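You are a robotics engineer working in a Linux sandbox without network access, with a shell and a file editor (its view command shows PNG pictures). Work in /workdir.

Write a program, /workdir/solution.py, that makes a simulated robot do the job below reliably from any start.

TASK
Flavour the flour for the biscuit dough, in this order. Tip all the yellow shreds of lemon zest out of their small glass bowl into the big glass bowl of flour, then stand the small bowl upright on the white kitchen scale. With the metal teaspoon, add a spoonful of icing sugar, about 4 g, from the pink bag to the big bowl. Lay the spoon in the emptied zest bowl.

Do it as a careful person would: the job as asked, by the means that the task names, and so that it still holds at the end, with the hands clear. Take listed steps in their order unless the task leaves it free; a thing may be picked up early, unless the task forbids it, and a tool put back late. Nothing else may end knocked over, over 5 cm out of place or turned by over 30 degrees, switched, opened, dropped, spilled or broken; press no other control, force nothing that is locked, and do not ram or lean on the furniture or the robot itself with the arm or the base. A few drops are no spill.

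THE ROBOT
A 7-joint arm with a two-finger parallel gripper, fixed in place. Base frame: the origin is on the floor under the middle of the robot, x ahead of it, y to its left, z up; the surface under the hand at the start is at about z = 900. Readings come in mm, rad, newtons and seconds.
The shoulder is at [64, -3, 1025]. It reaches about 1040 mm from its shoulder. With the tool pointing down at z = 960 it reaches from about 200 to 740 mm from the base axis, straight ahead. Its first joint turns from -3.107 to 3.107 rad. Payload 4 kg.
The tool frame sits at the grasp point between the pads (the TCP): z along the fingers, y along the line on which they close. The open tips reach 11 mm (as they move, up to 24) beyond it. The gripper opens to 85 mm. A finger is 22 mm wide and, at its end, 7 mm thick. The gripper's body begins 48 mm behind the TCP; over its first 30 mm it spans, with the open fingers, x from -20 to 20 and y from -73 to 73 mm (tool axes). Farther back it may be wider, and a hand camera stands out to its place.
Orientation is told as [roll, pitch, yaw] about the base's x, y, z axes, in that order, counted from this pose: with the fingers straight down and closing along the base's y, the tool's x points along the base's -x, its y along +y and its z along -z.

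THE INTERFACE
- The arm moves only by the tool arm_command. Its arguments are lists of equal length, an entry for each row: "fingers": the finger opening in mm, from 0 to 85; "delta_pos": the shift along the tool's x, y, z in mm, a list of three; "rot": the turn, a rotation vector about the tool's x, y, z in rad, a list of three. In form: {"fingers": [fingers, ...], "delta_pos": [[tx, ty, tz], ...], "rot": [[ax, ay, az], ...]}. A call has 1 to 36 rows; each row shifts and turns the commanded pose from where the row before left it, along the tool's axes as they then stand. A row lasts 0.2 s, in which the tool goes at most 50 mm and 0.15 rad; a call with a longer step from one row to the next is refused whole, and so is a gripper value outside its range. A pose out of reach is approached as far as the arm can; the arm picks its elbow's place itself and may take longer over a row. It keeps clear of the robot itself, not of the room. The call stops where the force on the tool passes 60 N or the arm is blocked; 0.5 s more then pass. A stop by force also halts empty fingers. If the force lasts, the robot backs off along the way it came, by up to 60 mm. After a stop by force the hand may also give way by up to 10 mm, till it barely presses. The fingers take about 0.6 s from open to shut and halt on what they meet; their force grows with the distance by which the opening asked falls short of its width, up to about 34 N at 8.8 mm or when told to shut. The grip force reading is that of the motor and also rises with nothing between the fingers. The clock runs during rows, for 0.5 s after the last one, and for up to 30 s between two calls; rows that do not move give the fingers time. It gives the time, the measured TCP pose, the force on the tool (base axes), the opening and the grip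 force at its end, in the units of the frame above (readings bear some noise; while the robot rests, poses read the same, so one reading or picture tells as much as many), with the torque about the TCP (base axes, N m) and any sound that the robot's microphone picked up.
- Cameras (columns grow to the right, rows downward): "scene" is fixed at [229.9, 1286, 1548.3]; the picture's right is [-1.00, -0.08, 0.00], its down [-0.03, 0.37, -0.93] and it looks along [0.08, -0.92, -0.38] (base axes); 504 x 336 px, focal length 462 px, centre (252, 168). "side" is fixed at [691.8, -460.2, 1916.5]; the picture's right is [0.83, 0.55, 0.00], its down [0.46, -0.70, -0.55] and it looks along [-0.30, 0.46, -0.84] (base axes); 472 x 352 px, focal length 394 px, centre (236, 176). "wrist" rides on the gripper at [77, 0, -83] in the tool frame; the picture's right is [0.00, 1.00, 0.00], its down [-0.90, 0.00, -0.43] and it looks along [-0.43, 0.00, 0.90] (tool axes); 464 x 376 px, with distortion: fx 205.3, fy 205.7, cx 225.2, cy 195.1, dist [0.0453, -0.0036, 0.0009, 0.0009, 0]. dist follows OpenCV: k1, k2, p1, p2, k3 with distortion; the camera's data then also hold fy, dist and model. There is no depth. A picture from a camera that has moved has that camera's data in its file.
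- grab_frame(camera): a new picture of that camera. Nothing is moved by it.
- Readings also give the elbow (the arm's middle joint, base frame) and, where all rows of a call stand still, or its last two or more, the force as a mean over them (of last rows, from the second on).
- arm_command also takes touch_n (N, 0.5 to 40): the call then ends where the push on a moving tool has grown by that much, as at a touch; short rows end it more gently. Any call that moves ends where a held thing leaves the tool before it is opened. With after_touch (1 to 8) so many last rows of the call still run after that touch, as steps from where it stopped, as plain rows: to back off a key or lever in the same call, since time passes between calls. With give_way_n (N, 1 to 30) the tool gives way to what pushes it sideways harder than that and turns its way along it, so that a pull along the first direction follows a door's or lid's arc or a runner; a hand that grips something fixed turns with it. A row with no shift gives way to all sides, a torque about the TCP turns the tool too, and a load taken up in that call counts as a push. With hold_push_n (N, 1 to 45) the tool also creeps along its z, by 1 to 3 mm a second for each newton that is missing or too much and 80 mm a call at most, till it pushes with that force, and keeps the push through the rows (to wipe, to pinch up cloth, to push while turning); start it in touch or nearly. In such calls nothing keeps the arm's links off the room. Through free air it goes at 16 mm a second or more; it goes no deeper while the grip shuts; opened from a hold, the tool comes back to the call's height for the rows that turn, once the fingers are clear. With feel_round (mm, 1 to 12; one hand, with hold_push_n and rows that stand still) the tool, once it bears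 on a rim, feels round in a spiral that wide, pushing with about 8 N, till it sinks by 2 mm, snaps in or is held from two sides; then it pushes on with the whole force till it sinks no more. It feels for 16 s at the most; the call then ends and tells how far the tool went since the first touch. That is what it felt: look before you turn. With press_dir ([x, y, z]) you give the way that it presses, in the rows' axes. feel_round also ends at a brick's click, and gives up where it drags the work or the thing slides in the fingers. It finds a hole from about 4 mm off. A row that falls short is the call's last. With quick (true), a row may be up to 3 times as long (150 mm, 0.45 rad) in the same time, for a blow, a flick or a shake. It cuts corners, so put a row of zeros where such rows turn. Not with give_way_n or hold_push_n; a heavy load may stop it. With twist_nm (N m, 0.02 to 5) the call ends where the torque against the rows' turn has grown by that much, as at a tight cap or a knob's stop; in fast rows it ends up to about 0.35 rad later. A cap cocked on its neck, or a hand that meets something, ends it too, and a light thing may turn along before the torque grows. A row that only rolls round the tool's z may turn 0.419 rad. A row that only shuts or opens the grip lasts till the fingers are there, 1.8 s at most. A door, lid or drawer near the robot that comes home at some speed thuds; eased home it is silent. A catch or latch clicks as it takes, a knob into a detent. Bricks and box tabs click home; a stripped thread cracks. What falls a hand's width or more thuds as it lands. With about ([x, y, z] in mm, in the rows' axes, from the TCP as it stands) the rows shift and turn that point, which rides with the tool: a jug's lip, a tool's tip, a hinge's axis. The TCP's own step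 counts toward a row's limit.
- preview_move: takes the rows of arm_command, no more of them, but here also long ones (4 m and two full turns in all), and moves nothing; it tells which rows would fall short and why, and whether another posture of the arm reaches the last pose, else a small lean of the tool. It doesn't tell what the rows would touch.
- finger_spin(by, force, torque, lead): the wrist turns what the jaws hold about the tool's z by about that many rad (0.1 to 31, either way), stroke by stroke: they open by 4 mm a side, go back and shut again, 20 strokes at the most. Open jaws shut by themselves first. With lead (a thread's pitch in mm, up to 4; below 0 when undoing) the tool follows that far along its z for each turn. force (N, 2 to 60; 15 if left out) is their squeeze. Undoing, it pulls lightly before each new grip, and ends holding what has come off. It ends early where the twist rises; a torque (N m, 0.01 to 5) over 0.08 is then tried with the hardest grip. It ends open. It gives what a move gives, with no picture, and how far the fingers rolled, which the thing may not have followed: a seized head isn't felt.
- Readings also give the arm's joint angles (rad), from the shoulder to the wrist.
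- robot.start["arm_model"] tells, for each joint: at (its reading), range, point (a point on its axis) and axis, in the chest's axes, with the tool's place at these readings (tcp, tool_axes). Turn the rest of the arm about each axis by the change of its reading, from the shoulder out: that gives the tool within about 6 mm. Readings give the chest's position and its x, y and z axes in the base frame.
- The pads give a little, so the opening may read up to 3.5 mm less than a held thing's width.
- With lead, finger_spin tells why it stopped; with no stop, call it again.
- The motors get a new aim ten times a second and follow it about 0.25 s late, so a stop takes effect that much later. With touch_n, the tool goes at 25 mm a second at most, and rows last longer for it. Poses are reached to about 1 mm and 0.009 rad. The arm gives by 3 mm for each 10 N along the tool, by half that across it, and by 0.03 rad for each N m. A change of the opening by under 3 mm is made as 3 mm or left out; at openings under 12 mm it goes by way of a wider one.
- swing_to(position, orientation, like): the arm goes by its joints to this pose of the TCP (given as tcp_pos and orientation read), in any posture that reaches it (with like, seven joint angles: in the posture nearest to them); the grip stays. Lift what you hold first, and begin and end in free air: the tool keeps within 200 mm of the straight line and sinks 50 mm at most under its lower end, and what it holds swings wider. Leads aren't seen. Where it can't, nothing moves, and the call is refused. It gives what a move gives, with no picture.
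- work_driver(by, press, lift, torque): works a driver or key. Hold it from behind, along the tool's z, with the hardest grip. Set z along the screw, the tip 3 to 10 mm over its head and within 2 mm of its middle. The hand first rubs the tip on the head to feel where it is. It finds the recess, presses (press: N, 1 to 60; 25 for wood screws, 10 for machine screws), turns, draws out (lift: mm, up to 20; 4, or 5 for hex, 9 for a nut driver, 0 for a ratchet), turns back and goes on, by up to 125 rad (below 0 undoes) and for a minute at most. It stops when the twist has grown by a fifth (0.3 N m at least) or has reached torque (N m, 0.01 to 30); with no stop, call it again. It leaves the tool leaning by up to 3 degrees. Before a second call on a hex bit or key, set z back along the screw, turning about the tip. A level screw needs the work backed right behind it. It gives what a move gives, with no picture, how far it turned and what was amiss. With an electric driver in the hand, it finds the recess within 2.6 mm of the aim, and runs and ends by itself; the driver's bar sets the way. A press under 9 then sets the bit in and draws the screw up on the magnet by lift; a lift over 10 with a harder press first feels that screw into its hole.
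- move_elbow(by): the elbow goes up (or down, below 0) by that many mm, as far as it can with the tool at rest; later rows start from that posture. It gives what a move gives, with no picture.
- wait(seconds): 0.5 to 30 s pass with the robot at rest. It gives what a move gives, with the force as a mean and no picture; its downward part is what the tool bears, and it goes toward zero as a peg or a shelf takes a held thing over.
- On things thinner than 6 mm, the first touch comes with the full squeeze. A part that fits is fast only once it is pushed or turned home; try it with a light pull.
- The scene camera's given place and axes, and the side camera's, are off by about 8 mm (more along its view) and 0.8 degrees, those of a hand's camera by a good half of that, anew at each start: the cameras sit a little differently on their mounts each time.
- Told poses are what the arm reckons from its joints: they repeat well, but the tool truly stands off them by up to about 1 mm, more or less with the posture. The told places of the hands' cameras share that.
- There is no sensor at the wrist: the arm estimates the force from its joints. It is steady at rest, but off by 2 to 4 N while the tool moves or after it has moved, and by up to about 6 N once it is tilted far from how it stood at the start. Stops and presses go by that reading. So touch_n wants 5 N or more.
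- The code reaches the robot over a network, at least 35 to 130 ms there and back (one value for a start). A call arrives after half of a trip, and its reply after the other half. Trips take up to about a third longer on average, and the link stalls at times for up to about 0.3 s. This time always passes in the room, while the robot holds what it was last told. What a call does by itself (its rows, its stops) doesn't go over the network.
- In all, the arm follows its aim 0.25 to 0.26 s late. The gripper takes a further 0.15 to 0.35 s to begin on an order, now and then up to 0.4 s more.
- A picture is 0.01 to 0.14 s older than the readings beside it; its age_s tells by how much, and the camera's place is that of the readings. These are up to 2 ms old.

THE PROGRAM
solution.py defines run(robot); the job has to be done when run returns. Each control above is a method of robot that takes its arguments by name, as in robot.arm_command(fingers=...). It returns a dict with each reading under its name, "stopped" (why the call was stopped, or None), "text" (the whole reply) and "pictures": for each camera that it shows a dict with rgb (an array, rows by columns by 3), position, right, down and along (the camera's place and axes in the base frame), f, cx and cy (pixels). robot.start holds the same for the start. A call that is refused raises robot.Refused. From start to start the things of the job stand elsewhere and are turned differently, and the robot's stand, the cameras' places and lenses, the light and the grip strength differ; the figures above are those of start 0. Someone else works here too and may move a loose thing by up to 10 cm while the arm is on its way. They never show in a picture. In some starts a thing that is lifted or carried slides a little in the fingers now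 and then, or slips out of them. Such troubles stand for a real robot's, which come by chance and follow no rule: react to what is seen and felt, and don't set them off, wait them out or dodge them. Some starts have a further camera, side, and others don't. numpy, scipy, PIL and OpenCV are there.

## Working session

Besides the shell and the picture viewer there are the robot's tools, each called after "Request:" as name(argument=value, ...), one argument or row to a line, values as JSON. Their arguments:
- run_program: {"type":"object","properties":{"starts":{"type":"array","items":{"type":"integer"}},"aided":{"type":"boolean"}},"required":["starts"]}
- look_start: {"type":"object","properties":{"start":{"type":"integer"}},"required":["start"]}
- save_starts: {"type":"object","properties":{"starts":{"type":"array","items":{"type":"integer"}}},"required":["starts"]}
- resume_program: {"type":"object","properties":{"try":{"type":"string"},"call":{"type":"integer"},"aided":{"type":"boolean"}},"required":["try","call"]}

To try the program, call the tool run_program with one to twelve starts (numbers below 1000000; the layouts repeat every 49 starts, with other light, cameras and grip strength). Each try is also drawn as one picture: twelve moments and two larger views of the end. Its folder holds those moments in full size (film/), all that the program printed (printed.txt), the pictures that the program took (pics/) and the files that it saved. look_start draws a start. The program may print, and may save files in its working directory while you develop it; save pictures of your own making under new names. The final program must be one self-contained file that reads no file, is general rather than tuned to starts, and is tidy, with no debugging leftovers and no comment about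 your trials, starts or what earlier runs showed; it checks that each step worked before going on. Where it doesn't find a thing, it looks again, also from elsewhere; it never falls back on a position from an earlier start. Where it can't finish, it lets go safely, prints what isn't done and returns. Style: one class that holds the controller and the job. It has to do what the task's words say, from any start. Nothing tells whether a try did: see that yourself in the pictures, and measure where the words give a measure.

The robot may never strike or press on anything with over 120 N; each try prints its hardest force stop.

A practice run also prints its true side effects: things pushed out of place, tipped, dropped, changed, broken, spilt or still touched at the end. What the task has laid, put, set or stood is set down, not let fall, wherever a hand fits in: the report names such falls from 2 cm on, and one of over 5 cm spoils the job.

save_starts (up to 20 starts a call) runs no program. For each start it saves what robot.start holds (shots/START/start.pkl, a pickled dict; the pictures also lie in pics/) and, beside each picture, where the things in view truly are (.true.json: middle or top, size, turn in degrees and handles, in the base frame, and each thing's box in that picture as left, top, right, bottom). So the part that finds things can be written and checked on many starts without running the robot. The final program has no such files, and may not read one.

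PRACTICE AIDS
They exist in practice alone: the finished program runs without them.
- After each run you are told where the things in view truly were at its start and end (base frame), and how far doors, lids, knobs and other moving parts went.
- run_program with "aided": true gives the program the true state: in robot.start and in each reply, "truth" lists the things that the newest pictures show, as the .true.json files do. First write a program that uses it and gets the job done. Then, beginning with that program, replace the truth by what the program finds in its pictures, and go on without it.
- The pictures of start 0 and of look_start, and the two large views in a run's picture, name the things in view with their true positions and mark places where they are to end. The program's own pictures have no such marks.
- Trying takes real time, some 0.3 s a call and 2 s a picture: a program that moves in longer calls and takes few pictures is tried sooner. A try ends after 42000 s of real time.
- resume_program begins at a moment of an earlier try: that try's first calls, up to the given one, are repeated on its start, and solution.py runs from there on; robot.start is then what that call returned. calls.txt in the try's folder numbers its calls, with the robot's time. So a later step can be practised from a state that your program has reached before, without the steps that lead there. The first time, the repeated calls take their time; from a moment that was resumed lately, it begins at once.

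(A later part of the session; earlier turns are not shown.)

View /workdir/v/g_spoon.png

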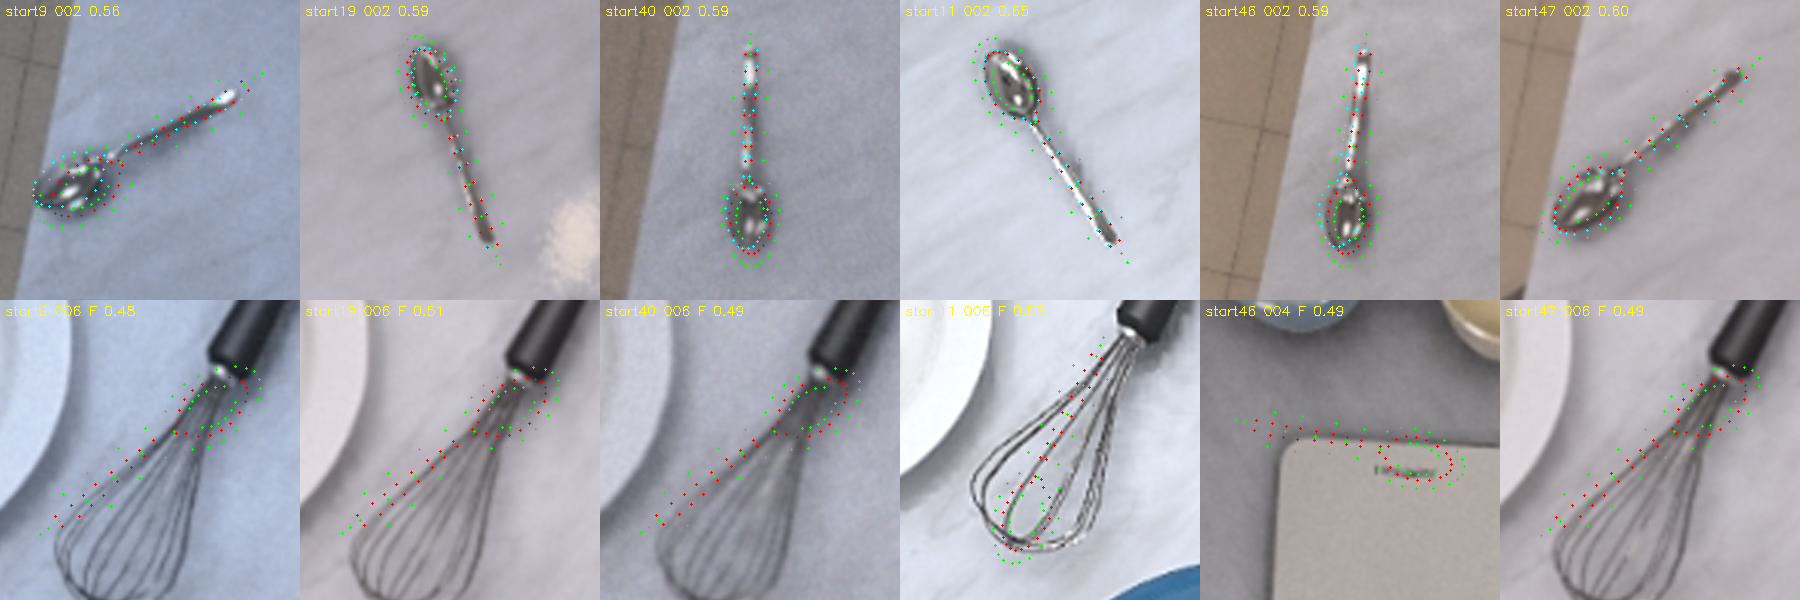

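```bash
cd /workdir && ls && wc -l src/*.py && cat src/head.py src/shapes.py src/camera.py
```

```text
cal.py
dev.py
e1.py
fake.py
fix0_4.npy
fix10_3.npy
fix10_6.npy
geo.py
kin.py
lcd.py
lib.py
mk.py
mkexp.py
mont.py
off.py
p1.py
p2.py
p3.py
p4.py
p5.py
p6.py
p7.py
p8.py
p9.py
pics
runs
shots
show.py
show2.py
solution.py
src
src_v1
start0
sug.py
t
tab.py
v
var.py
z.py
   74 src/aided.py
  192 src/arm.py
  111 src/camera.py
   10 src/exp_base.py
  110 src/head.py
  316 src/job.py
   56 src/shapes.py
   38 src/weigh_dev.py
  907 total
"""Tips the lemon zest into the flour, stands its bowl on the scale, adds a spoonful of icing
sugar and lays the spoon in the emptied bowl.

Lengths are in mm, angles in degrees (joints in rad), poses are 4 x 4 matrices in the base frame.
"""
from itertools import product
from types import SimpleNamespace

import cv2
import numpy as np
from scipy.spatial.transform import Rotation


def shift(x=0.0, y=0.0, z=0.0):
    pose = np.eye(4)
    pose[:3, 3] = x, y, z
    return pose


def turn(axis, degrees):
    pose = np.eye(4)
    pose[:3, :3] = Rotation.from_euler(axis, degrees, degrees=True).as_matrix()
    return pose


def stands(rows):
    """A pose for each row of x, y, z, heading, pitch and roll."""
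    poses = np.tile(np.eye(4), (len(rows), 1, 1))
    poses[:, :3, 3] = rows[:, :3]
    poses[:, :3, :3] = Rotation.from_euler("ZYX", rows[:, 3:], degrees=True).as_matrix()
    return poses


def stand(x, y, z, heading=0.0, pitch=0.0, roll=0.0):
    return stands(np.array([[x, y, z, heading, pitch, roll]], float))[0]


def heading_of(pose):
    return np.degrees(np.arctan2(pose[1, 0], pose[0, 0]))


def apart(one, other):
    """The distance and the angle between two poses."""
    twist = Rotation.from_matrix(one[:3, :3].T @ other[:3, :3])
    return np.linalg.norm(one[:3, 3] - other[:3, 3]), np.degrees(twist.magnitude())


def between(starts, goals, step, angle):
    """Evenly spaced poses from each start to its goal, no more than step and angle apart."""
    offset = goals[:, :3, 3] - starts[:, :3, 3]
    twist = Rotation.from_matrix(starts[:, :3, :3].transpose(0, 2, 1) @ goals[:, :3, :3]).as_rotvec()
    count = int(np.ceil(max(1, np.linalg.norm(offset, axis=1).max() / step,
                            np.degrees(np.linalg.norm(twist, axis=1).max()) / angle)))
    for part in np.arange(1, count + 1) / count:
        poses = starts.copy()
        poses[:, :3, 3] += part * offset
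        poses[:, :3, :3] = starts[:, :3, :3] @ Rotation.from_rotvec(part * twist).as_matrix()
        yield poses


# The hand.
READ_ZERO = np.diag([-1.0, 1.0, -1.0])      # the tool's axes where the orientation reads zero
DOWN = np.diag([1.0, -1.0, -1.0, 1.0])      # fingers down, camera towards +x
CAMERA = shift(77, 0, -83) @ turn("y", -25.5)
FINGER_HEEL = shift(-11, 0, 24)             # the fingertips' corner away from the camera
HAND_BALLS = np.array([[0, 35, -58, 22], [0, -35, -58, 22], [0, 0, -80, 38], [0, 0, -122, 42],
                       [80, 10, -99, 25], [80, -10, -99, 25], [56, 25, -152, 28], [56, -25, -152, 28],
                       [0, 0, -190, 48], [0, 0, -250, 52], [0, 0, -310, 65]], float)
MAST = (-60.0, 172.0, 45.0, 3000.0)         # x, y, radius, top

# The things.
COUNTER = 900.0
AREA = (150.0, 900.0), (-600.0, 750.0)      # the stretch of counter that the arm can reach, in x and y
BIG_RADIUS, BIG_HEIGHT = 130.5, 118.0
BOWL_RADIUS, BOWL_HEIGHT = 75.0, 65.0
SCALE_HEIGHT = 18.0
BAG_RADIUS, BAG_HEIGHT = 56.0, 145.0
CARRY = COUNTER + BIG_HEIGHT + 40           # the height of the zest bowl's foot on its way

# The zest bowl's frame sits in the middle of its rim, with the pouring lip towards +x.
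BOWL_GRIP = shift(0, 70, -8) @ turn("x", -13) @ turn("y", -30) @ turn("z", 180) @ DOWN
# The spoon's frame sits in the middle of its hollow, level with its edge, with the tip towards +x.
SPOON_EDGE = 10.5
SPOON_LEAN = 15.0
SPOON_REST = (23.0, 24.0, 33.0)             # in the zest bowl: ahead of its middle, over its foot, pitch
SUGAR_WANTED = (3.4, 4.8)


#SHAPES

class Baker:
    """The arm's controller, the hand camera's finders and the job."""

    def __init__(self, robot):
        self.robot = robot
        self.reading = robot.start
        self.pose = self.measured()
        self.opening = 85.0
        self.read_model(robot.start["arm_model"], np.array(robot.start["chest position"]))
        self.views = []
        self.mounting = np.eye(4)
        self.white = np.full(3, 170.0)
        self.random = np.random.default_rng(0)
        self.big = self.bowl = self.scale = self.spoon = self.bag = None
        self.spare_place = None
        self.held = None
        self.spoon_grip = self.spoon_hold(SPOON_LEAN)
        self.dip = 80.0
        self.done = set()


def ring(radius, height, count=36):
    angles = np.linspace(0, 2 * np.pi, count + 1)
    return np.c_[radius * np.cos(angles), radius * np.sin(angles), np.full(count + 1, height)]


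def trace(corners, step):
    """Points about step apart along the line through the corners."""
    pieces = [np.linspace(a, b, max(1, round(np.linalg.norm(np.subtract(b, a)) / step)), endpoint=False)
              for a, b in zip(corners, corners[1:])]
    return np.vstack([*pieces, corners[-1]])


def oblong(middle, half_x, half_y, cut, step):
    """Points round a level rectangle with its corners cut."""
    half = [(half_x, half_y - cut, 0), (half_x - cut, half_y, 0), (cut - half_x, half_y, 0), (-half_x, half_y - cut, 0)]
    return trace([*half, *np.negative(half), half[0]], step) + middle


def both_sides(line):
    """Along the line and back along its mirror image."""
    return np.vstack([line, np.multiply(line, (1, -1, 1))[::-1]])


def shape(*parts, turns=0, least=0.0):
    """A thing's parts, each (kind, weight, points): an edge along the points, or a tint or calm at them.

    turns is how far its heading is open either way, least the mark from which it counts as seen.
    """
    return SimpleNamespace(parts=parts, turns=turns, least=least)


# Logarithms of brightness, red over green and blue over green, against the counter's: their means and spreads.
TINTS = {"blue": ((-0.7, -0.5, 0.26), (0.6, 0.2, 0.15)), "zest": ((-0.08, 0.12, -0.42), (0.25, 0.06, 0.16)),
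         "grey": ((-0.15, 0.02, -0.03), (0.55, 0.08, 0.1)), "counter": ((-0.1, 0.0, 0.0), (0.3, 0.04, 0.05)),
         "paper": ((-0.2, 0.08, -0.13), (0.35, 0.05, 0.07)), "pink": ((-0.35, 0.5, 0.2), (0.5, 0.2, 0.15)),
         "white": ((0.1, 0.03, -0.04), (0.15, 0.04, 0.04)), "black": ((-1.0, 0.0, 0.0), (0.5, 0.2, 0.2))}
HOLLOW = both_sides([(-22.5, 4, 0), (-18, 9.5, 0), (-12, 13, 0), (-5, 14.2, 0), (2, 13.7, 0), (10, 11.7, 0),
                     (17, 8.2, 0), (20.5, 5, 0), (22.3, 2, 0)])
HANDLE = trace([(-27, 2, 2), (-40, 2, 3.5), (-60, 2.5, 1), (-85, 3.8, -5), (-105, 4, -8.5), (-116.5, 3.5, -8.5)], 12)
PAD = trace([(11, 49.5, 11), (11, 42.5, 11), (-11, 42.5, 11), (-11, 42.5, -26), (11, 42.5, -26), (11, 49.5, -26),
             (11, 49.5, 11)], 3)
FINGERS = shape(("finger", 1, PAD), ("finger", 1, PAD * (1, -1, 1)))
SHAPES = {
    "big": shape(("edge", 1, ring(BIG_RADIUS - 1, BIG_HEIGHT)), ("blue", 1, ring(115, BIG_HEIGHT, 16))),
    "bowl": shape(("edge", 1, ring(73, BOWL_HEIGHT - 1)), ("edge", 1, ring(65.5, 48)), ("grey", 1, ring(60, 55, 12))),
    "scale": shape(("edge", 2, oblong((0, -18, 0), 85, 110, 9, 20)), ("edge", 0.5, oblong((0, -102, 0), 29.5, 12, 1, 15)),
                   ("white", 1, oblong((0, 0, 0), 70, 70, 30, 80)), turns=180),
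    "bag": shape(("edge", 3, oblong((0, 0, 143), 41.5, 28, 5, 8)), ("paper", 1, oblong((0, 0, 143), 36, 22, 4, 16)),
                 ("pink", 0.3, oblong((0, 0, 60), 40, 26, 8, 30)), ("counter", 1, ring(80, 0, 12)), turns=90),
    "spoon": shape(("edge", 0.5, HOLLOW[:9]), ("edge", 0.5, HOLLOW[9:]), ("edge", 0.7, both_sides(HANDLE)),
                   ("metal", 0.7, HOLLOW[1:7] * 0.7), ("metal", 0.7, HOLLOW[11:17] * 0.7), ("metal", 0.7, HANDLE[::2] * (1, 0, 1)),
                   ("bare", 1, HOLLOW[1:-1] * 1.4), ("bare", 0.3, np.array([(-124, 0, -8.5), (-130, 0, -8.5)])),
                   *(("bare", 0.7, (HANDLE[1::2] + (0, 8, 0)) * (1, side, 1)) for side in (-1, 1)), turns=180),
}

    # ---- The hand camera ----

    def snap(self, reply=None):
        """A view from the hand camera."""
        picture = (reply or self.robot.grab_frame(camera="wrist"))["pictures"]["wrist"]
        told = shift(*picture["position"])
        told[:3, :3] = Rotation.from_matrix(np.transpose([picture[k] for k in ("right", "down", "along")])).as_matrix()
        return SimpleNamespace(picture=picture, rgb=picture["rgb"].astype(np.float32), told=told, maps={},
                               tool=self.measured(), width=self.reading["width"])

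    def pixels(self, view, points, poses=np.eye(4)):
        """The columns and rows of points, for one pose of their frame or a row of them."""
        local = (np.linalg.inv(view.told @ self.mounting)[:3] @ poses).astype(np.float32)
        x, y, z = np.moveaxis(local[..., :3] @ np.float32(points).T + local[..., 3:], -2, 0)
        x, y = (np.clip(side / np.maximum(z, 1e-3), -2, 2) for side in (x, y))
        k1, k2, p1, p2, k3 = map(float, view.picture["dist"])
        f, fy, cx, cy = (float(view.picture[key]) for key in ("f", "fy", "cx", "cy"))
        square = x * x + y * y
        swell = 1 + square * (k1 + square * (k2 + square * k3)) + 2 * (p1 * y + p2 * x)
        return cx + f * (x * swell + p2 * square), cy + fy * (y * swell + p1 * square)

    def cover(self, view, corners, pose):
        """The pixels within the hull of the corners."""
        hull = cv2.convexHull(np.dstack(self.pixels(view, corners, pose)))
        return cv2.fillConvexPoly(np.zeros(view.rgb.shape[:2], np.uint8), np.int32(hull.round()), 1) > 0

    def clear(self, view):
        """The pixels that the gripper leaves free."""
        half = view.width / 2
        tip = 26 - 14 * (half / 42.5) ** 2
        hidden = self.cover(view, list(product((-35, 20), (-45, 45), (-48, -60))), view.tool)
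        for side in (-1, 1):
            for part in (((half - 1, tip), (half + 14, tip), (half + 14, -40), (half - 1, tip - 45)),
                         ((half, tip - 40), (half + 45, tip - 50), (75, -55), (half / 2, -55))):
                hidden |= self.cover(view, [(x, side * y, z) for x in (-13, 13) for y, z in part], view.tool)
        return ~hidden

    def colours(self, view, blur=1.0):
        light = np.log((cv2.GaussianBlur(view.rgb, (0, 0), blur) + 4) / (self.white + 4)).astype(np.float32)
        return np.dstack([light.mean(-1), light[..., 0] - light[..., 1], light[..., 2] - light[..., 1]])

    def feature(self, view, kind):
        """For each pixel, its edge's strength and doubled direction, or how much it has a tint or a look."""
        if kind in TINTS:
            mean, spread = TINTS[kind]
            return np.exp(-0.5 * (((self.colours(view) - mean) / spread) ** 2).sum(-1, keepdims=True))
        if kind == "bare":
            return self.feature(view, "counter") * (1 - np.linalg.norm(self.feature(view, "edge"), axis=-1, keepdims=True))
        if kind == "metal":
            return self.feature(view, "grey") * (1 - self.feature(view, "bare"))
        down, right = np.gradient(cv2.GaussianBlur(view.rgb / self.white, (0, 0), 0.7), axis=(0, 1))
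        doubled = ((right + 1j * down) ** 2).mean(-1)
        return np.dstack([doubled.real, doubled.imag]) / (np.abs(doubled)[..., None] + EDGE ** 2)

    def chart(self, view, kind, blur):
        """A feature's map, blurred, and blank where the gripper hides the view."""
        if (kind, blur) not in view.maps:
            view.maps[kind, blur] = (
                cv2.GaussianBlur(self.chart(view, kind, 0), (0, 0), blur) if blur else
                np.float32(self.feature(view, kind) * (kind == "finger" or self.clear(view)[..., None])))
        return view.maps[kind, blur]

    def rate(self, view, thing, poses, blur):
        """For each pose, the geometric mean of how well the thing's parts lie on their edges and tints."""
        total = 0
        for kind, weight, points in thing.parts:
            u, v = self.pixels(view, points, poses)
            if kind in ("edge", "finger"):
                along = np.diff(u + 1j * v) ** 2
                edges = cv2.remap(self.chart(view, kind, blur), (u[:, 1:] + u[:, :-1]) / 2, (v[:, 1:] + v[:, :-1]) / 2,
                                  cv2.INTER_LINEAR)
                marks = -(edges[..., 0] * along.real + edges[..., 1] * along.imag) / (np.abs(along) + 1e-6)
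            else:
                marks = cv2.remap(self.chart(view, kind, blur), u, v, cv2.INTER_LINEAR)
            total += weight * np.log(np.maximum(marks.mean(1), 0) + 0.03)
        return np.exp(total / sum(weight for _, weight, _ in thing.parts))

    def match(self, views, thing, base, spread, count, after=np.eye(4)):
        """The pose within spread of base that fits the views best, and its mark.

        Random poses are rated on blurred maps; the best of them then climb on ever sharper ones.
        """
        def marks(rows, blur):
            poses = base @ stands(rows) @ after
            return np.concatenate([np.mean([self.rate(view, thing, poses[k:k + 5000], blur) for view in views], 0)
                                   for k in range(0, len(poses), 5000)])

        rows = self.random.uniform(-1, 1, (count, 6)) * spread
        rows = rows[np.argsort(-marks(rows, 3))[:40]]
        for size, blur in ((6, 3), (4, 3), (3, 2), (2, 2), (1.5, 1), (1, 1), (0.6, 1), (0.3, 1)):
            steps = self.random.normal(size=(len(rows), 40, 6)) * np.minimum(size, np.multiply(spread, size / 12))
            steps[:, 0] = 0
            tries = np.clip(rows[:, None] + steps, np.negative(spread), spread)
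            rated = marks(tries.reshape(-1, 6), blur).reshape(len(rows), -1)
            rows = tries[np.arange(len(rows)), rated.argmax(1)]
        best = rated.max(1).argmax()
        return base @ stand(*rows[best]) @ after, rated.max()

    def calibrate(self, views):
        """Takes the counter's colour, and the camera's true place on its mount from the open fingers' edges."""
        floor = np.array([(x, y, COUNTER) for x in range(280, 640, 4) for y in range(-400, 560, 4)])
        seen = np.vstack([cv2.remap(view.rgb * self.clear(view)[..., None], *self.pixels(view, floor, np.eye(4)[None]),
                                    cv2.INTER_NEAREST)[0] for view in views])
        self.white = np.median(seen[seen.min(1) > 30], axis=0)
        hand = np.linalg.inv(views[0].told) @ views[0].tool
        alike = [SimpleNamespace(**{**vars(view), "told": np.eye(4), "maps": {}}) for view in views]
        self.mounting = np.eye(4)
        seen, mark = self.match(alike, FINGERS, np.eye(4), (14, 14, 22, 1.2, 0, 0), 20000, hand)
        self.mounting = hand @ np.linalg.inv(seen)
        return mark
```

```bash
cd /workdir && cat src/arm.py src/job.py
```

```text
    # ---- Kinematics and planning ----

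    def read_model(self, model, chest):
        self.rest = np.array(model["at"])
        self.low, self.high = np.array(model["range"]).T
        self.points = np.array(model["point"]) + chest
        self.axes = np.array(model["axis"]) / np.linalg.norm(model["axis"], axis=1)[:, None]
        self.twists = np.zeros((7, 4, 4))
        for twist, point, axis in zip(self.twists, self.points, self.axes):
            twist[:3, :3] = np.cross(np.eye(3), axis)
            twist[:3, 3] = np.cross(point, axis)
        self.tool = shift(*(np.array(model["tcp"]) + chest))
        self.tool[:3, :3] = Rotation.from_matrix(np.transpose(model["tool_axes"])).as_matrix()

    def forward(self, joints):
        """For rows of joint angles: the tool's poses and the joints' points and axes."""
        chain = np.tile(np.eye(4), (len(joints), 1, 1))
        points, axes = [], []
        for k, twist in enumerate(self.twists):
            points.append(chain[:, :3, :3] @ self.points[k] + chain[:, :3, 3])
            axes.append(chain[:, :3, :3] @ self.axes[k])
            angle = (joints[:, k] - self.rest[k])[:, None, None]
            chain = chain @ (np.eye(4) + np.sin(angle) * twist + (1 - np.cos(angle)) * (twist @ twist))
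        return chain @ self.tool, np.stack(points, 1), np.stack(axes, 1)

    def inverse(self, joints, goals, rounds, ease=0.0, size=6):
        """Least-motion steps towards the goals (their positions alone with size 3).

        With ease the spare freedom is used to back off the joints' limits.
        """
        for _ in range(rounds):
            poses, points, axes = self.forward(joints)
            twist = Rotation.from_matrix(goals[:, :3, :3] @ poses[:, :3, :3].transpose(0, 2, 1))
            error = np.c_[(goals[:, :3, 3] - poses[:, :3, 3]) / 400, twist.as_rotvec()][:, :size]
            gains = np.dstack([np.cross(axes, poses[:, None, :3, 3] - points) / 400, axes])[..., :size]
            relief = ease * (np.clip(joints, self.low + 0.4, self.high - 0.4) - joints)
            rest = error - np.einsum("nji,nj->ni", gains, relief)
            normal = gains.transpose(0, 2, 1) @ gains + 5e-4 * np.eye(size)
            change = relief + (gains @ np.linalg.solve(normal, rest[..., None]))[..., 0]
            change /= np.maximum(1, np.abs(change).max(1, keepdims=True) / 0.3)
            joints = np.clip(joints + change, self.low, self.high)
        return joints, np.abs(error).max(1), points

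    def room(self, poses, points, things):
        """The least gap between the hand or arm and the upright cylinders in things."""
        hand = np.einsum("nij,kj->nki", poses[:, :3, :3], HAND_BALLS[:, :3]) + poses[:, None, :3, 3]
        shoulder, elbow, wrist = points[:, 1], points[:, 3], points[:, 5]
        arm = np.stack([(shoulder + elbow) / 2, elbow, (elbow + wrist) / 2], 1)
        balls, radii = np.concatenate([hand, arm], 1), np.r_[HAND_BALLS[:, 3], 55, 65, 50]
        gap = balls[..., 2] - COUNTER - 25
        for x, y, radius, top in [MAST, *things]:
            beside = np.hypot(balls[..., 0] - x, balls[..., 1] - y) - radius
            gap = np.minimum(gap, np.hypot(np.maximum(beside, 0), np.maximum(balls[..., 2] - top, 0)))
        return (gap - radii).min(1)

    def obstacles(self, but=None):
        sizes = {"big": (BIG_RADIUS, BIG_HEIGHT), "bag": (BAG_RADIUS, BAG_HEIGHT),
                 "bowl": (BOWL_RADIUS, BOWL_HEIGHT)}
        return [(*place[:2, 3], radius, place[2, 3] + height) for name, (radius, height) in sizes.items()
                if name not in (but, self.held) and (place := getattr(self, name)) is not None]

    def plan(self, ways, swing, but=None):
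        """Picks the best of ways, each (cost, poses, choice), that the arm can follow.

        With swing the arm may begin in any posture, else it goes on from where it is.
        Gives the way's poses, its choice and the posture to begin in.
        """
        keys = np.array([([] if swing else [self.pose]) + poses for _, poses, _ in ways])
        now = np.array(self.reading["joint angles"])
        if swing:
            seeds = np.array([[0.8 * elbow, 0.6, elbow, 1.4, 0, 1.2, roll]
                              for elbow in (0, -0.6, 0.6, -1.2, 1.2) for roll in (-2, 0, 2)])
            way = np.repeat(np.arange(len(ways)), len(seeds))
            joints = np.tile(seeds, (len(ways), 1))
            joints[:, 0] += np.arctan2(keys[way, 0, 1, 3], keys[way, 0, 0, 3] - self.points[0, 0])
            joints = self.inverse(joints, keys[way, 0], 25, ease=0.3)[0]
        else:
            way = np.arange(len(ways))
            joints = np.tile(now, (len(ways), 1))
        first = joints
        cost = np.array([cost for cost, _, _ in ways])[way] + 0.04 * np.abs(first - now).sum(1)
        strain = np.zeros(len(way))
        things = self.obstacles(but)
        path = [keys[:, 0]] if swing else []
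        for k in range(1, keys.shape[1]):
            path += between(keys[:, k - 1], keys[:, k], 45, 9)
        for poses in path:
            after, miss, points = self.inverse(joints, poses[way], 4)
            slack = np.minimum(after - self.low, self.high - after)
            slack[:, 3] = np.minimum(slack[:, 3], after[:, 3] - 0.15)
            slack, gap = slack.min(1), self.room(poses[way], points, things)
            strain = np.maximum(strain, 8 * np.maximum(0.25 - slack, 0) + np.maximum(25 - gap, 0) / 10
                                + 0.25 * np.abs(after[:, 2]) + np.maximum(1300 - points[:, 3, 2], 0) / 200)
            cost += 0.04 * np.abs(after - joints).sum(1)
            good = (miss < 4e-3) & (slack > 0.06) & (gap > 2)
            if not good.any():
                raise RuntimeError("the arm has no way to do that")
            way, joints, first, cost, strain = way[good], after[good], first[good], cost[good], strain[good]
        best = np.argmin(cost + strain)
        return ways[way[best]][1], ways[way[best]][2], first[best]

    # ---- Motion ----

    def measured(self):
        pose = shift(*self.reading["tcp_pos"])
        pose[:3, :3] = Rotation.from_euler("xyz", self.reading["orientation"]).as_matrix() @ READ_ZERO
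        return pose

    def move(self, *goals, step=35.0, angle=7.0, **options):
        """Goes through the goals in straight lines. True if a touch that was asked for ended it."""
        path = [self.pose]
        for goal in goals:
            path += [poses[0] for poses in between(path[-1][None], goal[None], step, angle)]
        for k in range(0, len(path) - 1, 36):
            part = path[k:k + 37]
            rows = np.linalg.inv(part[:-1]) @ np.array(part[1:])
            self.reading = self.robot.arm_command(
                fingers=[self.opening] * len(rows), delta_pos=rows[:, :3, 3].tolist(),
                rot=Rotation.from_matrix(rows[:, :3, :3]).as_rotvec().tolist(), **options)
            actual, why = self.measured(), self.reading["stopped"] or ""
            if "as much as was asked" in why:
                self.pose = min(part, key=lambda pose: apart(pose, actual)[0]).copy()
                self.pose[:3, 3] = actual[:3, 3]
                return True
            if why or "out of reach" in self.reading["text"]:
                self.pose = actual
                raise RuntimeError(why or "a pose was out of reach")
            self.pose = part[-1].copy()
            if apart(self.pose, actual)[0] > 2:
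                self.pose[:3, 3] = actual[:3, 3]
        return False

    def fingers(self, opening):
        self.opening = float(opening)
        self.move(self.pose, self.pose, self.pose)
        return self.reading["width"]

    def stages(self, start, goal, depth=0):
        """Postures on the way to goal, between which the tool keeps high and near the straight line."""
        parts = np.linspace(0, 1, 9)[:, None]
        track = self.forward(start + parts * (goal - start))[0][:, :3, 3]
        off = track - (track[0] + parts * (track[-1] - track[0]))
        if depth > 3 or (off[:, 2].min() > -15 and np.linalg.norm(off, axis=1).max() < 120):
            return [goal]
        target = shift(*(track[4, :2] - off[4, :2] / 2), max(track[0, 2], track[-1, 2]))
        middle = self.inverse((start + goal)[None] / 2, target[None], 12, ease=0.2, size=3)[0][0]
        return self.stages(start, middle, depth + 1) + self.stages(middle, goal, depth + 1)

    def climb(self, joints, height):
        """Postures that raise the tool straight to height, letting it lean as suits the joints."""
        x, y, z = self.forward(joints[None])[0][0, :3, 3]
        postures = [joints]
        for level in np.linspace(z, max(z, height), int(max(0, height - z) // 25) + 1)[1:]:
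            postures.append(self.inverse(postures[-1][None], shift(x, y, level)[None], 4, ease=0.05, size=3)[0][0])
        return np.array(postures)

    def rise(self, height):
        self.move(*self.forward(self.climb(np.array(self.reading["joint angles"]), height))[0][1:])

    def swing(self, joints, goal):
        """Goes by the joints to a pose in free air; where that is refused, rows follow the same way."""
        try:
            self.reading = self.robot.swing_to(
                position=goal[:3, 3].tolist(), like=joints.tolist(),
                orientation=Rotation.from_matrix(goal[:3, :3] @ READ_ZERO).as_euler("xyz").tolist())
        except self.robot.Refused:
            self.move(*self.forward(np.linspace(self.reading["joint angles"], joints, 13)[1:-1])[0], goal)
            return
        self.pose = goal if apart(goal, self.measured())[0] < 3 else self.measured()
        if self.reading["stopped"]:
            raise RuntimeError(self.reading["stopped"])

    def begin(self, ways, but=None):
        """Goes over everything to the first pose of the best way; gives that way's choice."""
        poses, choice, posture = self.plan(ways, swing=True, but=but)
        height = COUNTER + (300 if self.held else 220)
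        self.rise(height)
        descent = self.climb(posture, height)[::-1]
        goals = [*self.forward(descent)[0][:-1], poses[0]]
        stages = self.stages(np.array(self.reading["joint angles"]), descent[0])
        for joints, goal in zip(stages, [*self.forward(np.array(stages))[0][:-1], goals[0]]):
            self.swing(joints, goal)
        self.move(*goals[1:])
        return choice

    def look_from(self, x, y, z, yaws=range(-90, 91, 30), leans=(0, 12)):
        """A picture from the camera at that place, looking down; yaws count from the way outward."""
        outward = np.degrees(np.arctan2(y, x))
        self.begin([(lean / 20, [stand(x, y, z, outward + yaw, lean) @ DOWN @ np.linalg.inv(CAMERA)], None)
                    for yaw, lean in product(yaws, leans)])
        return self.snap()

    # ---- Holding ----

    def check_grip(self):
        if self.reading["width"] < 1.2:
            raise RuntimeError(f"the {self.held} left the fingers")

    def withdraw(self, height):
        self.move(shift(z=height) @ self.pose, step=12)

    def let_go(self, opening):
        self.fingers(opening)
        self.held = None

    # ---- The zest ----

    @staticmethod
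    def bowl_pose(x, y, foot, heading):
        return stand(x, y, foot + BOWL_HEIGHT, heading) @ BOWL_GRIP

    def held_bowl(self):
        """The place and the heading of the bowl in the hand."""
        rim = self.pose @ np.linalg.inv(BOWL_GRIP)
        return *rim[:2, 3], (heading_of(rim @ turn("z", 90)) - 120) % 360 + 30

    def pour_pose(self, heading, tilt, rise=0.0):
        """The lip stays over the middle of the big bowl, higher while the small bowl hangs below it."""
        lip = COUNTER + BIG_HEIGHT + 57 + 0.8 * max(0, 60 - tilt) + rise
        return stand(*self.big[:2, 3], lip, heading, tilt) @ shift(-BOWL_RADIUS) @ BOWL_GRIP

    def pour_way(self, x, y, heading, pouring):
        over = self.pour_pose(pouring, 0) @ np.linalg.inv(BOWL_GRIP)
        halfway = self.bowl_pose(*(over[:2, 3] + (x, y)) / 2, CARRY, (heading + pouring) / 2)
        return [self.bowl_pose(x, y, CARRY, heading), halfway,
                *(self.pour_pose(pouring, tilt) for tilt in (0, 20, 40, 60, 80, 100, 120, 136))]

    def take_bowl(self):
        """Takes the zest bowl by its rim, from a side that lets the arm pour."""
        self.locate("bowl")
        x, y, foot = self.bowl[:3, 3]
        if foot == COUNTER:
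            self.spare_place = x, y
        ways = []
        for heading, pouring in product(range(45, 346, 15), range(45, 136, 15)):
            grasp = self.bowl_pose(x, y, foot, heading)
            poses = [shift(z=60) @ grasp, grasp, *self.pour_way(x, y, heading, pouring)]
            ways.append((abs(heading - 100) / 300, poses, heading))
        self.fingers(42)
        heading = self.begin(ways, but="bowl")
        self.confirm("bowl", 15)
        grasp = self.bowl_pose(*self.bowl[:3, 3], heading)
        self.move(shift(z=35) @ grasp)
        if self.move(grasp, step=5, touch_n=8):
            raise RuntimeError("a finger met the zest bowl")
        self.confirm("bowl", 9)
        if not 3 < self.fingers(0) < 12:
            self.fingers(42)
            raise RuntimeError("the fingers missed the zest bowl's rim")
        self.held = "bowl"
        self.move(shift(z=15) @ grasp, step=5)
        self.move(self.bowl_pose(*self.bowl[:2, 3], CARRY, heading), step=20)
        self.check_grip()

    def tip_zest(self):
        self.locate("big")
        self.locate("scale")
        self.take_bowl()
        for _ in range(3):
            ways = [(0, self.pour_way(*self.held_bowl(), pouring), pouring) for pouring in range(45, 136, 15)]
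            poses, pouring, _ = self.plan(ways, swing=False)
            self.move(*poses[:3], step=25, angle=5)
            self.check_grip()
            if self.recheck("big") < 15:
                break
        else:
            raise RuntimeError("the big bowl does not stay in one place")
        self.move(*poses[3:], angle=4)
        shake = [self.pour_pose(pouring, 136, rise) for rise in (35, 35, -10, -10) * 3 + (0,)]
        self.move(*shake, step=60, quick=True)
        self.move(*poses[-2:1:-1])
        self.check_grip()

    def bowl_way(self, x, y, foot):
        """From the hand's place to a stop short of the goal, with a view of it, then over and onto it."""
        *here, start = self.held_bowl()
        ways = []
        for change in range(-150, 151, 15):
            heading = start + change
            short = (stand(x, y, 0, heading) @ shift(-60))[:2, 3]
            ways.append((abs(change) / 200, [self.bowl_pose(*(short + here) / 2, CARRY, start + change / 2),
                                             self.bowl_pose(*short, CARRY, heading),
                                             self.bowl_pose(x, y, CARRY, heading),
                                             self.bowl_pose(x, y, foot, heading)], None))
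        return self.plan(ways, swing=False)[0]

    def set_bowl_down(self, over, rest):
        self.move(over, shift(z=32) @ rest, step=20)
        if not self.move(shift(z=-25) @ rest, step=2, touch_n=5):
            raise RuntimeError("the zest bowl met nothing to stand on")
        self.let_go(34)
        self.bowl = shift(*(rest @ np.linalg.inv(BOWL_GRIP) @ shift(z=-BOWL_HEIGHT))[:3, 3].round())
        self.withdraw(60)

    def stand_bowl(self):
        if not self.held:
            self.locate("scale")
            self.take_bowl()
        for _ in range(3):
            poses = self.bowl_way(*self.scale[:3, 3])
            self.move(*poses[:2], step=25)
            self.check_grip()
            if self.recheck("scale") < 12:
                break
        else:
            raise RuntimeError("the scale does not stay in one place")
        self.set_bowl_down(*poses[2:])
        view = self.locate("bowl")
        if self.zest_left(view):
            self.done.clear()
            raise RuntimeError("some zest is still in its bowl")
        if apart(self.bowl, self.scale)[0] > 35:
            raise RuntimeError("the zest bowl stands off the middle of the scale")

    # ---- The spoon ----

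    @staticmethod
    def spoon_hold(lean):
        """The tool in the frame of the lying spoon, with the fingertips just on the counter."""
        heel = shift(-84, 0, max(0, -22 * np.sin(np.radians(lean))) - SPOON_EDGE)
        return heel @ turn("y", -lean) @ DOWN @ np.linalg.inv(FINGER_HEEL)

    def take_spoon(self):
        """Takes the spoon by its handle, with the tool leaning as the scoop needs it if the arm can."""
        self.locate("spoon")
        ways = []
        for lean in (SPOON_LEAN, 0, -15):
            grasp = self.spoon @ self.spoon_hold(lean)
            ways.append(((SPOON_LEAN - lean) / 4, [shift(z=45) @ grasp, grasp], lean))
        self.fingers(24)
        hold = self.spoon_hold(self.begin(ways))
        self.confirm("spoon", 15)
        grasp = self.spoon @ hold
        self.move(shift(z=14) @ grasp, step=15)
        self.move(shift(z=-5) @ grasp, step=1.5, touch_n=5)
        if abs(self.pose[2, 3] - grasp[2, 3]) > 3.5:
            raise RuntimeError("the fingers did not get down beside the spoon")
        self.move(shift(z=0.5) @ self.pose)
        self.confirm("spoon", 5)
        if self.fingers(0) < 5:
            self.fingers(24)
            raise RuntimeError("the fingers missed the spoon's handle")
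        self.held, self.spoon_grip = "spoon", hold
        self.move(shift(z=35) @ self.pose, step=8)
        self.check_grip()
        self.gauge_spoon()

    def holds_for_scooping(self):
        distance, angle = apart(self.spoon_grip, self.spoon_hold(SPOON_LEAN))
        return self.held == "spoon" and distance < 14 and angle < 11

    def set_spoon_down(self):
        """Lays the spoon where the zest bowl stood, turned so that it is easy to take again."""
        ways = []
        for heading in (-105, -90, -75, 75, 90, 105):
            spoon = stand(*self.spare_place, COUNTER + SPOON_EDGE, heading) @ shift(47)
            rest = spoon @ self.spoon_grip
            ways.append((0, [shift(z=45) @ rest, rest, spoon @ self.spoon_hold(SPOON_LEAN)], spoon))
        self.spoon = self.begin(ways)
        self.move(shift(z=15) @ self.spoon @ self.spoon_grip, step=15)
        self.move(shift(z=-6) @ self.spoon @ self.spoon_grip, step=1.5, touch_n=5)
        self.let_go(24)
        self.withdraw(40)

    def spoon_pose(self, place, heading, ahead, height, pitch, roll=0.0):
        """The tool's pose that puts the spoon's hollow ahead of place and height over its foot."""
        return stand(*place[:3, 3], heading) @ stand(ahead, 0, height, 0, pitch, roll) @ self.spoon_grip

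    # ---- The sugar ----

    def scoop_way(self, heading, level):
        """In steeply, forward through the sugar, then out as flat as the bag's rear edge allows."""
        keys = [(0, 185, 68), (-3, 115, 70), (0, self.dip + 3, 70)]
        for height in np.linspace(self.dip, 155, 9):
            pitch = np.interp(height, (60, 80, 100, 110, 140, 155), (61, 53, 43, 36, 10, 2))
            keys.append((np.interp(height, (80, 155), (22, 10)), height, max(pitch, level)))
        return [self.spoon_pose(self.bag, heading, *key) for key in keys]

    def carry_way(self, place, heading, level, tipping):
        middle = shift(*(place[:3, 3] + self.big[:3, 3]) / 2)
        return [self.spoon_pose(place, heading, 8, 175, level),
                self.spoon_pose(middle, (heading + tipping) / 2, 0, 175, level),
                *(self.spoon_pose(self.big, tipping, 0, height, pitch)
                  for height, pitch in ((165, level), (135, 30), (122, 50), (122, 76)))]

    def empty_spoon(self, *poses):
        """Tips the spoon through the poses and jogs it."""
        self.move(*poses, step=10, angle=4)
        self.move(*[shift(z=20) @ self.pose, self.pose] * 2)

    def scoop(self):
        """Scoops deeper or shallower till the spoon bears the amount wanted; gives its heading and pitch."""
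        ways = []
        for side, skew, level in product((0, 180), (0, -10, 10, -20, 20), (5, 15, 25)):
            heading = heading_of(self.bag) + side + skew
            scoop = self.scoop_way(heading, level)
            ways += [(abs(skew) / 15 + level / 30 + abs(change) / 200,
                      [shift(z=45) @ scoop[-1], *scoop, *self.carry_way(self.bag, heading, level, heading + change)],
                      (side + skew, level)) for change in (-60, 0, 60)]
        offset, level = self.begin(ways, but="bag")
        self.confirm("bag", 20)
        for _ in range(10):
            self.gauge_spoon()
            if not self.holds_for_scooping():
                raise RuntimeError("the spoon has slid too far in the fingers")
            heading = heading_of(self.bag) + offset
            poses = self.scoop_way(heading, level)
            self.move(poses[-1], step=20)
            empty = self.snap()
            self.move(poses[0], step=20)
            self.move(poses[1], step=15, angle=4)
            self.move(*poses[2:], step=5, angle=2.5)
            self.check_grip()
            grams = self.weigh(empty, self.snap())
            if SUGAR_WANTED[0] <= grams <= SUGAR_WANTED[1]:
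                return heading, level
            self.dip = np.clip(self.dip + np.clip(2 * (grams - np.mean(SUGAR_WANTED)), -7, 7), 58, 105)
            self.empty_spoon(*poses[-2:-6:-1], poses[1])
            self.move(poses[0], shift(z=45) @ poses[-1], step=20)
            self.confirm("bag", 20)
        raise RuntimeError("no fitting spoonful came out of the bag")

    def add_sugar(self):
        self.locate("big")
        self.locate("bag")
        self.take_spoon()
        if not self.holds_for_scooping():
            self.set_spoon_down()
            self.take_spoon()
        heading, level = self.scoop()
        place = self.bag
        for _ in range(3):
            ways = [(abs(change) / 200, self.carry_way(place, heading, level, heading + change), heading + change)
                    for change in range(-105, 106, 15)]
            poses, heading, _ = self.plan(ways, swing=False, but="bag")
            self.move(*poses[:3], step=14, angle=3)
            self.check_grip()
            place = self.big
            if self.recheck("big") < 25:
                break
        self.empty_spoon(*poses[3:])
        self.done.add("add the sugar")
        self.move(*poses[-2:1:-1])
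        self.snap()

    def lay_spoon(self):
        if not self.held:
            self.locate("bowl")
            self.take_spoon()
        ways = []
        for heading, roll in product(range(0, 360, 15), (0, -12, 12, -24, 24)):
            rest = self.spoon_pose(self.bowl, heading, *SPOON_REST, roll)
            ways.append((abs(roll) / 20, [shift(z=85) @ rest, rest], (heading, roll)))
        heading, roll = self.begin(ways, but="bowl")
        self.confirm("bowl", 15)
        self.gauge_spoon()
        rest = self.spoon_pose(self.bowl, heading, *SPOON_REST, roll)
        self.move(shift(z=20) @ rest, step=15)
        self.move(rest, step=2, touch_n=5)
        self.let_go(30)
        self.withdraw(65)
        if not self.spoon_in_bowl(self.locate("bowl")):
            raise RuntimeError("the spoon is not to be seen in the zest bowl")

    # ---- The job ----

    def free_hand(self):
        """Sets down whatever is still held, where the zest bowl stood, and draws the hand up."""
        if self.held and self.reading["width"] < 1.2:
            setattr(self, self.held, shift(*self.pose[:2, 3], COUNTER))
            self.held = None
        if self.held == "bowl":
            x, y, heading = self.held_bowl()
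            self.move(self.bowl_pose(x, y, CARRY, heading), step=20, angle=4)
            poses = self.bowl_way(*self.spare_place, COUNTER)
            self.move(*poses[:2], step=25)
            self.set_bowl_down(*poses[2:])
        elif self.held == "spoon":
            self.set_spoon_down()
        elif self.pose[2, 3] < COUNTER + 120:
            self.withdraw(55)
        self.rise(COUNTER + 220)

    def work(self):
        steps = {"tip the zest into the flour": self.tip_zest, "stand its bowl on the scale": self.stand_bowl,
                 "add the sugar": self.add_sugar, "lay the spoon in the bowl": self.lay_spoon}
        for _ in range(12):
            try:
                self.free_hand()
                if not self.views:
                    self.survey()
                for name, step in steps.items():
                    if name not in self.done:
                        step()
                        self.done.add(name)
                break
            except (RuntimeError, self.robot.Refused) as trouble:
                print("Setback:", trouble)
        try:
            self.free_hand()
        except (RuntimeError, self.robot.Refused) as trouble:
            print("The hand could not be freed:", trouble)
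        left = [name for name in steps if name not in self.done]
        print("Not done: " + "; ".join(left) if left else "Done.")


def run(robot):
    Baker(robot).work()
```

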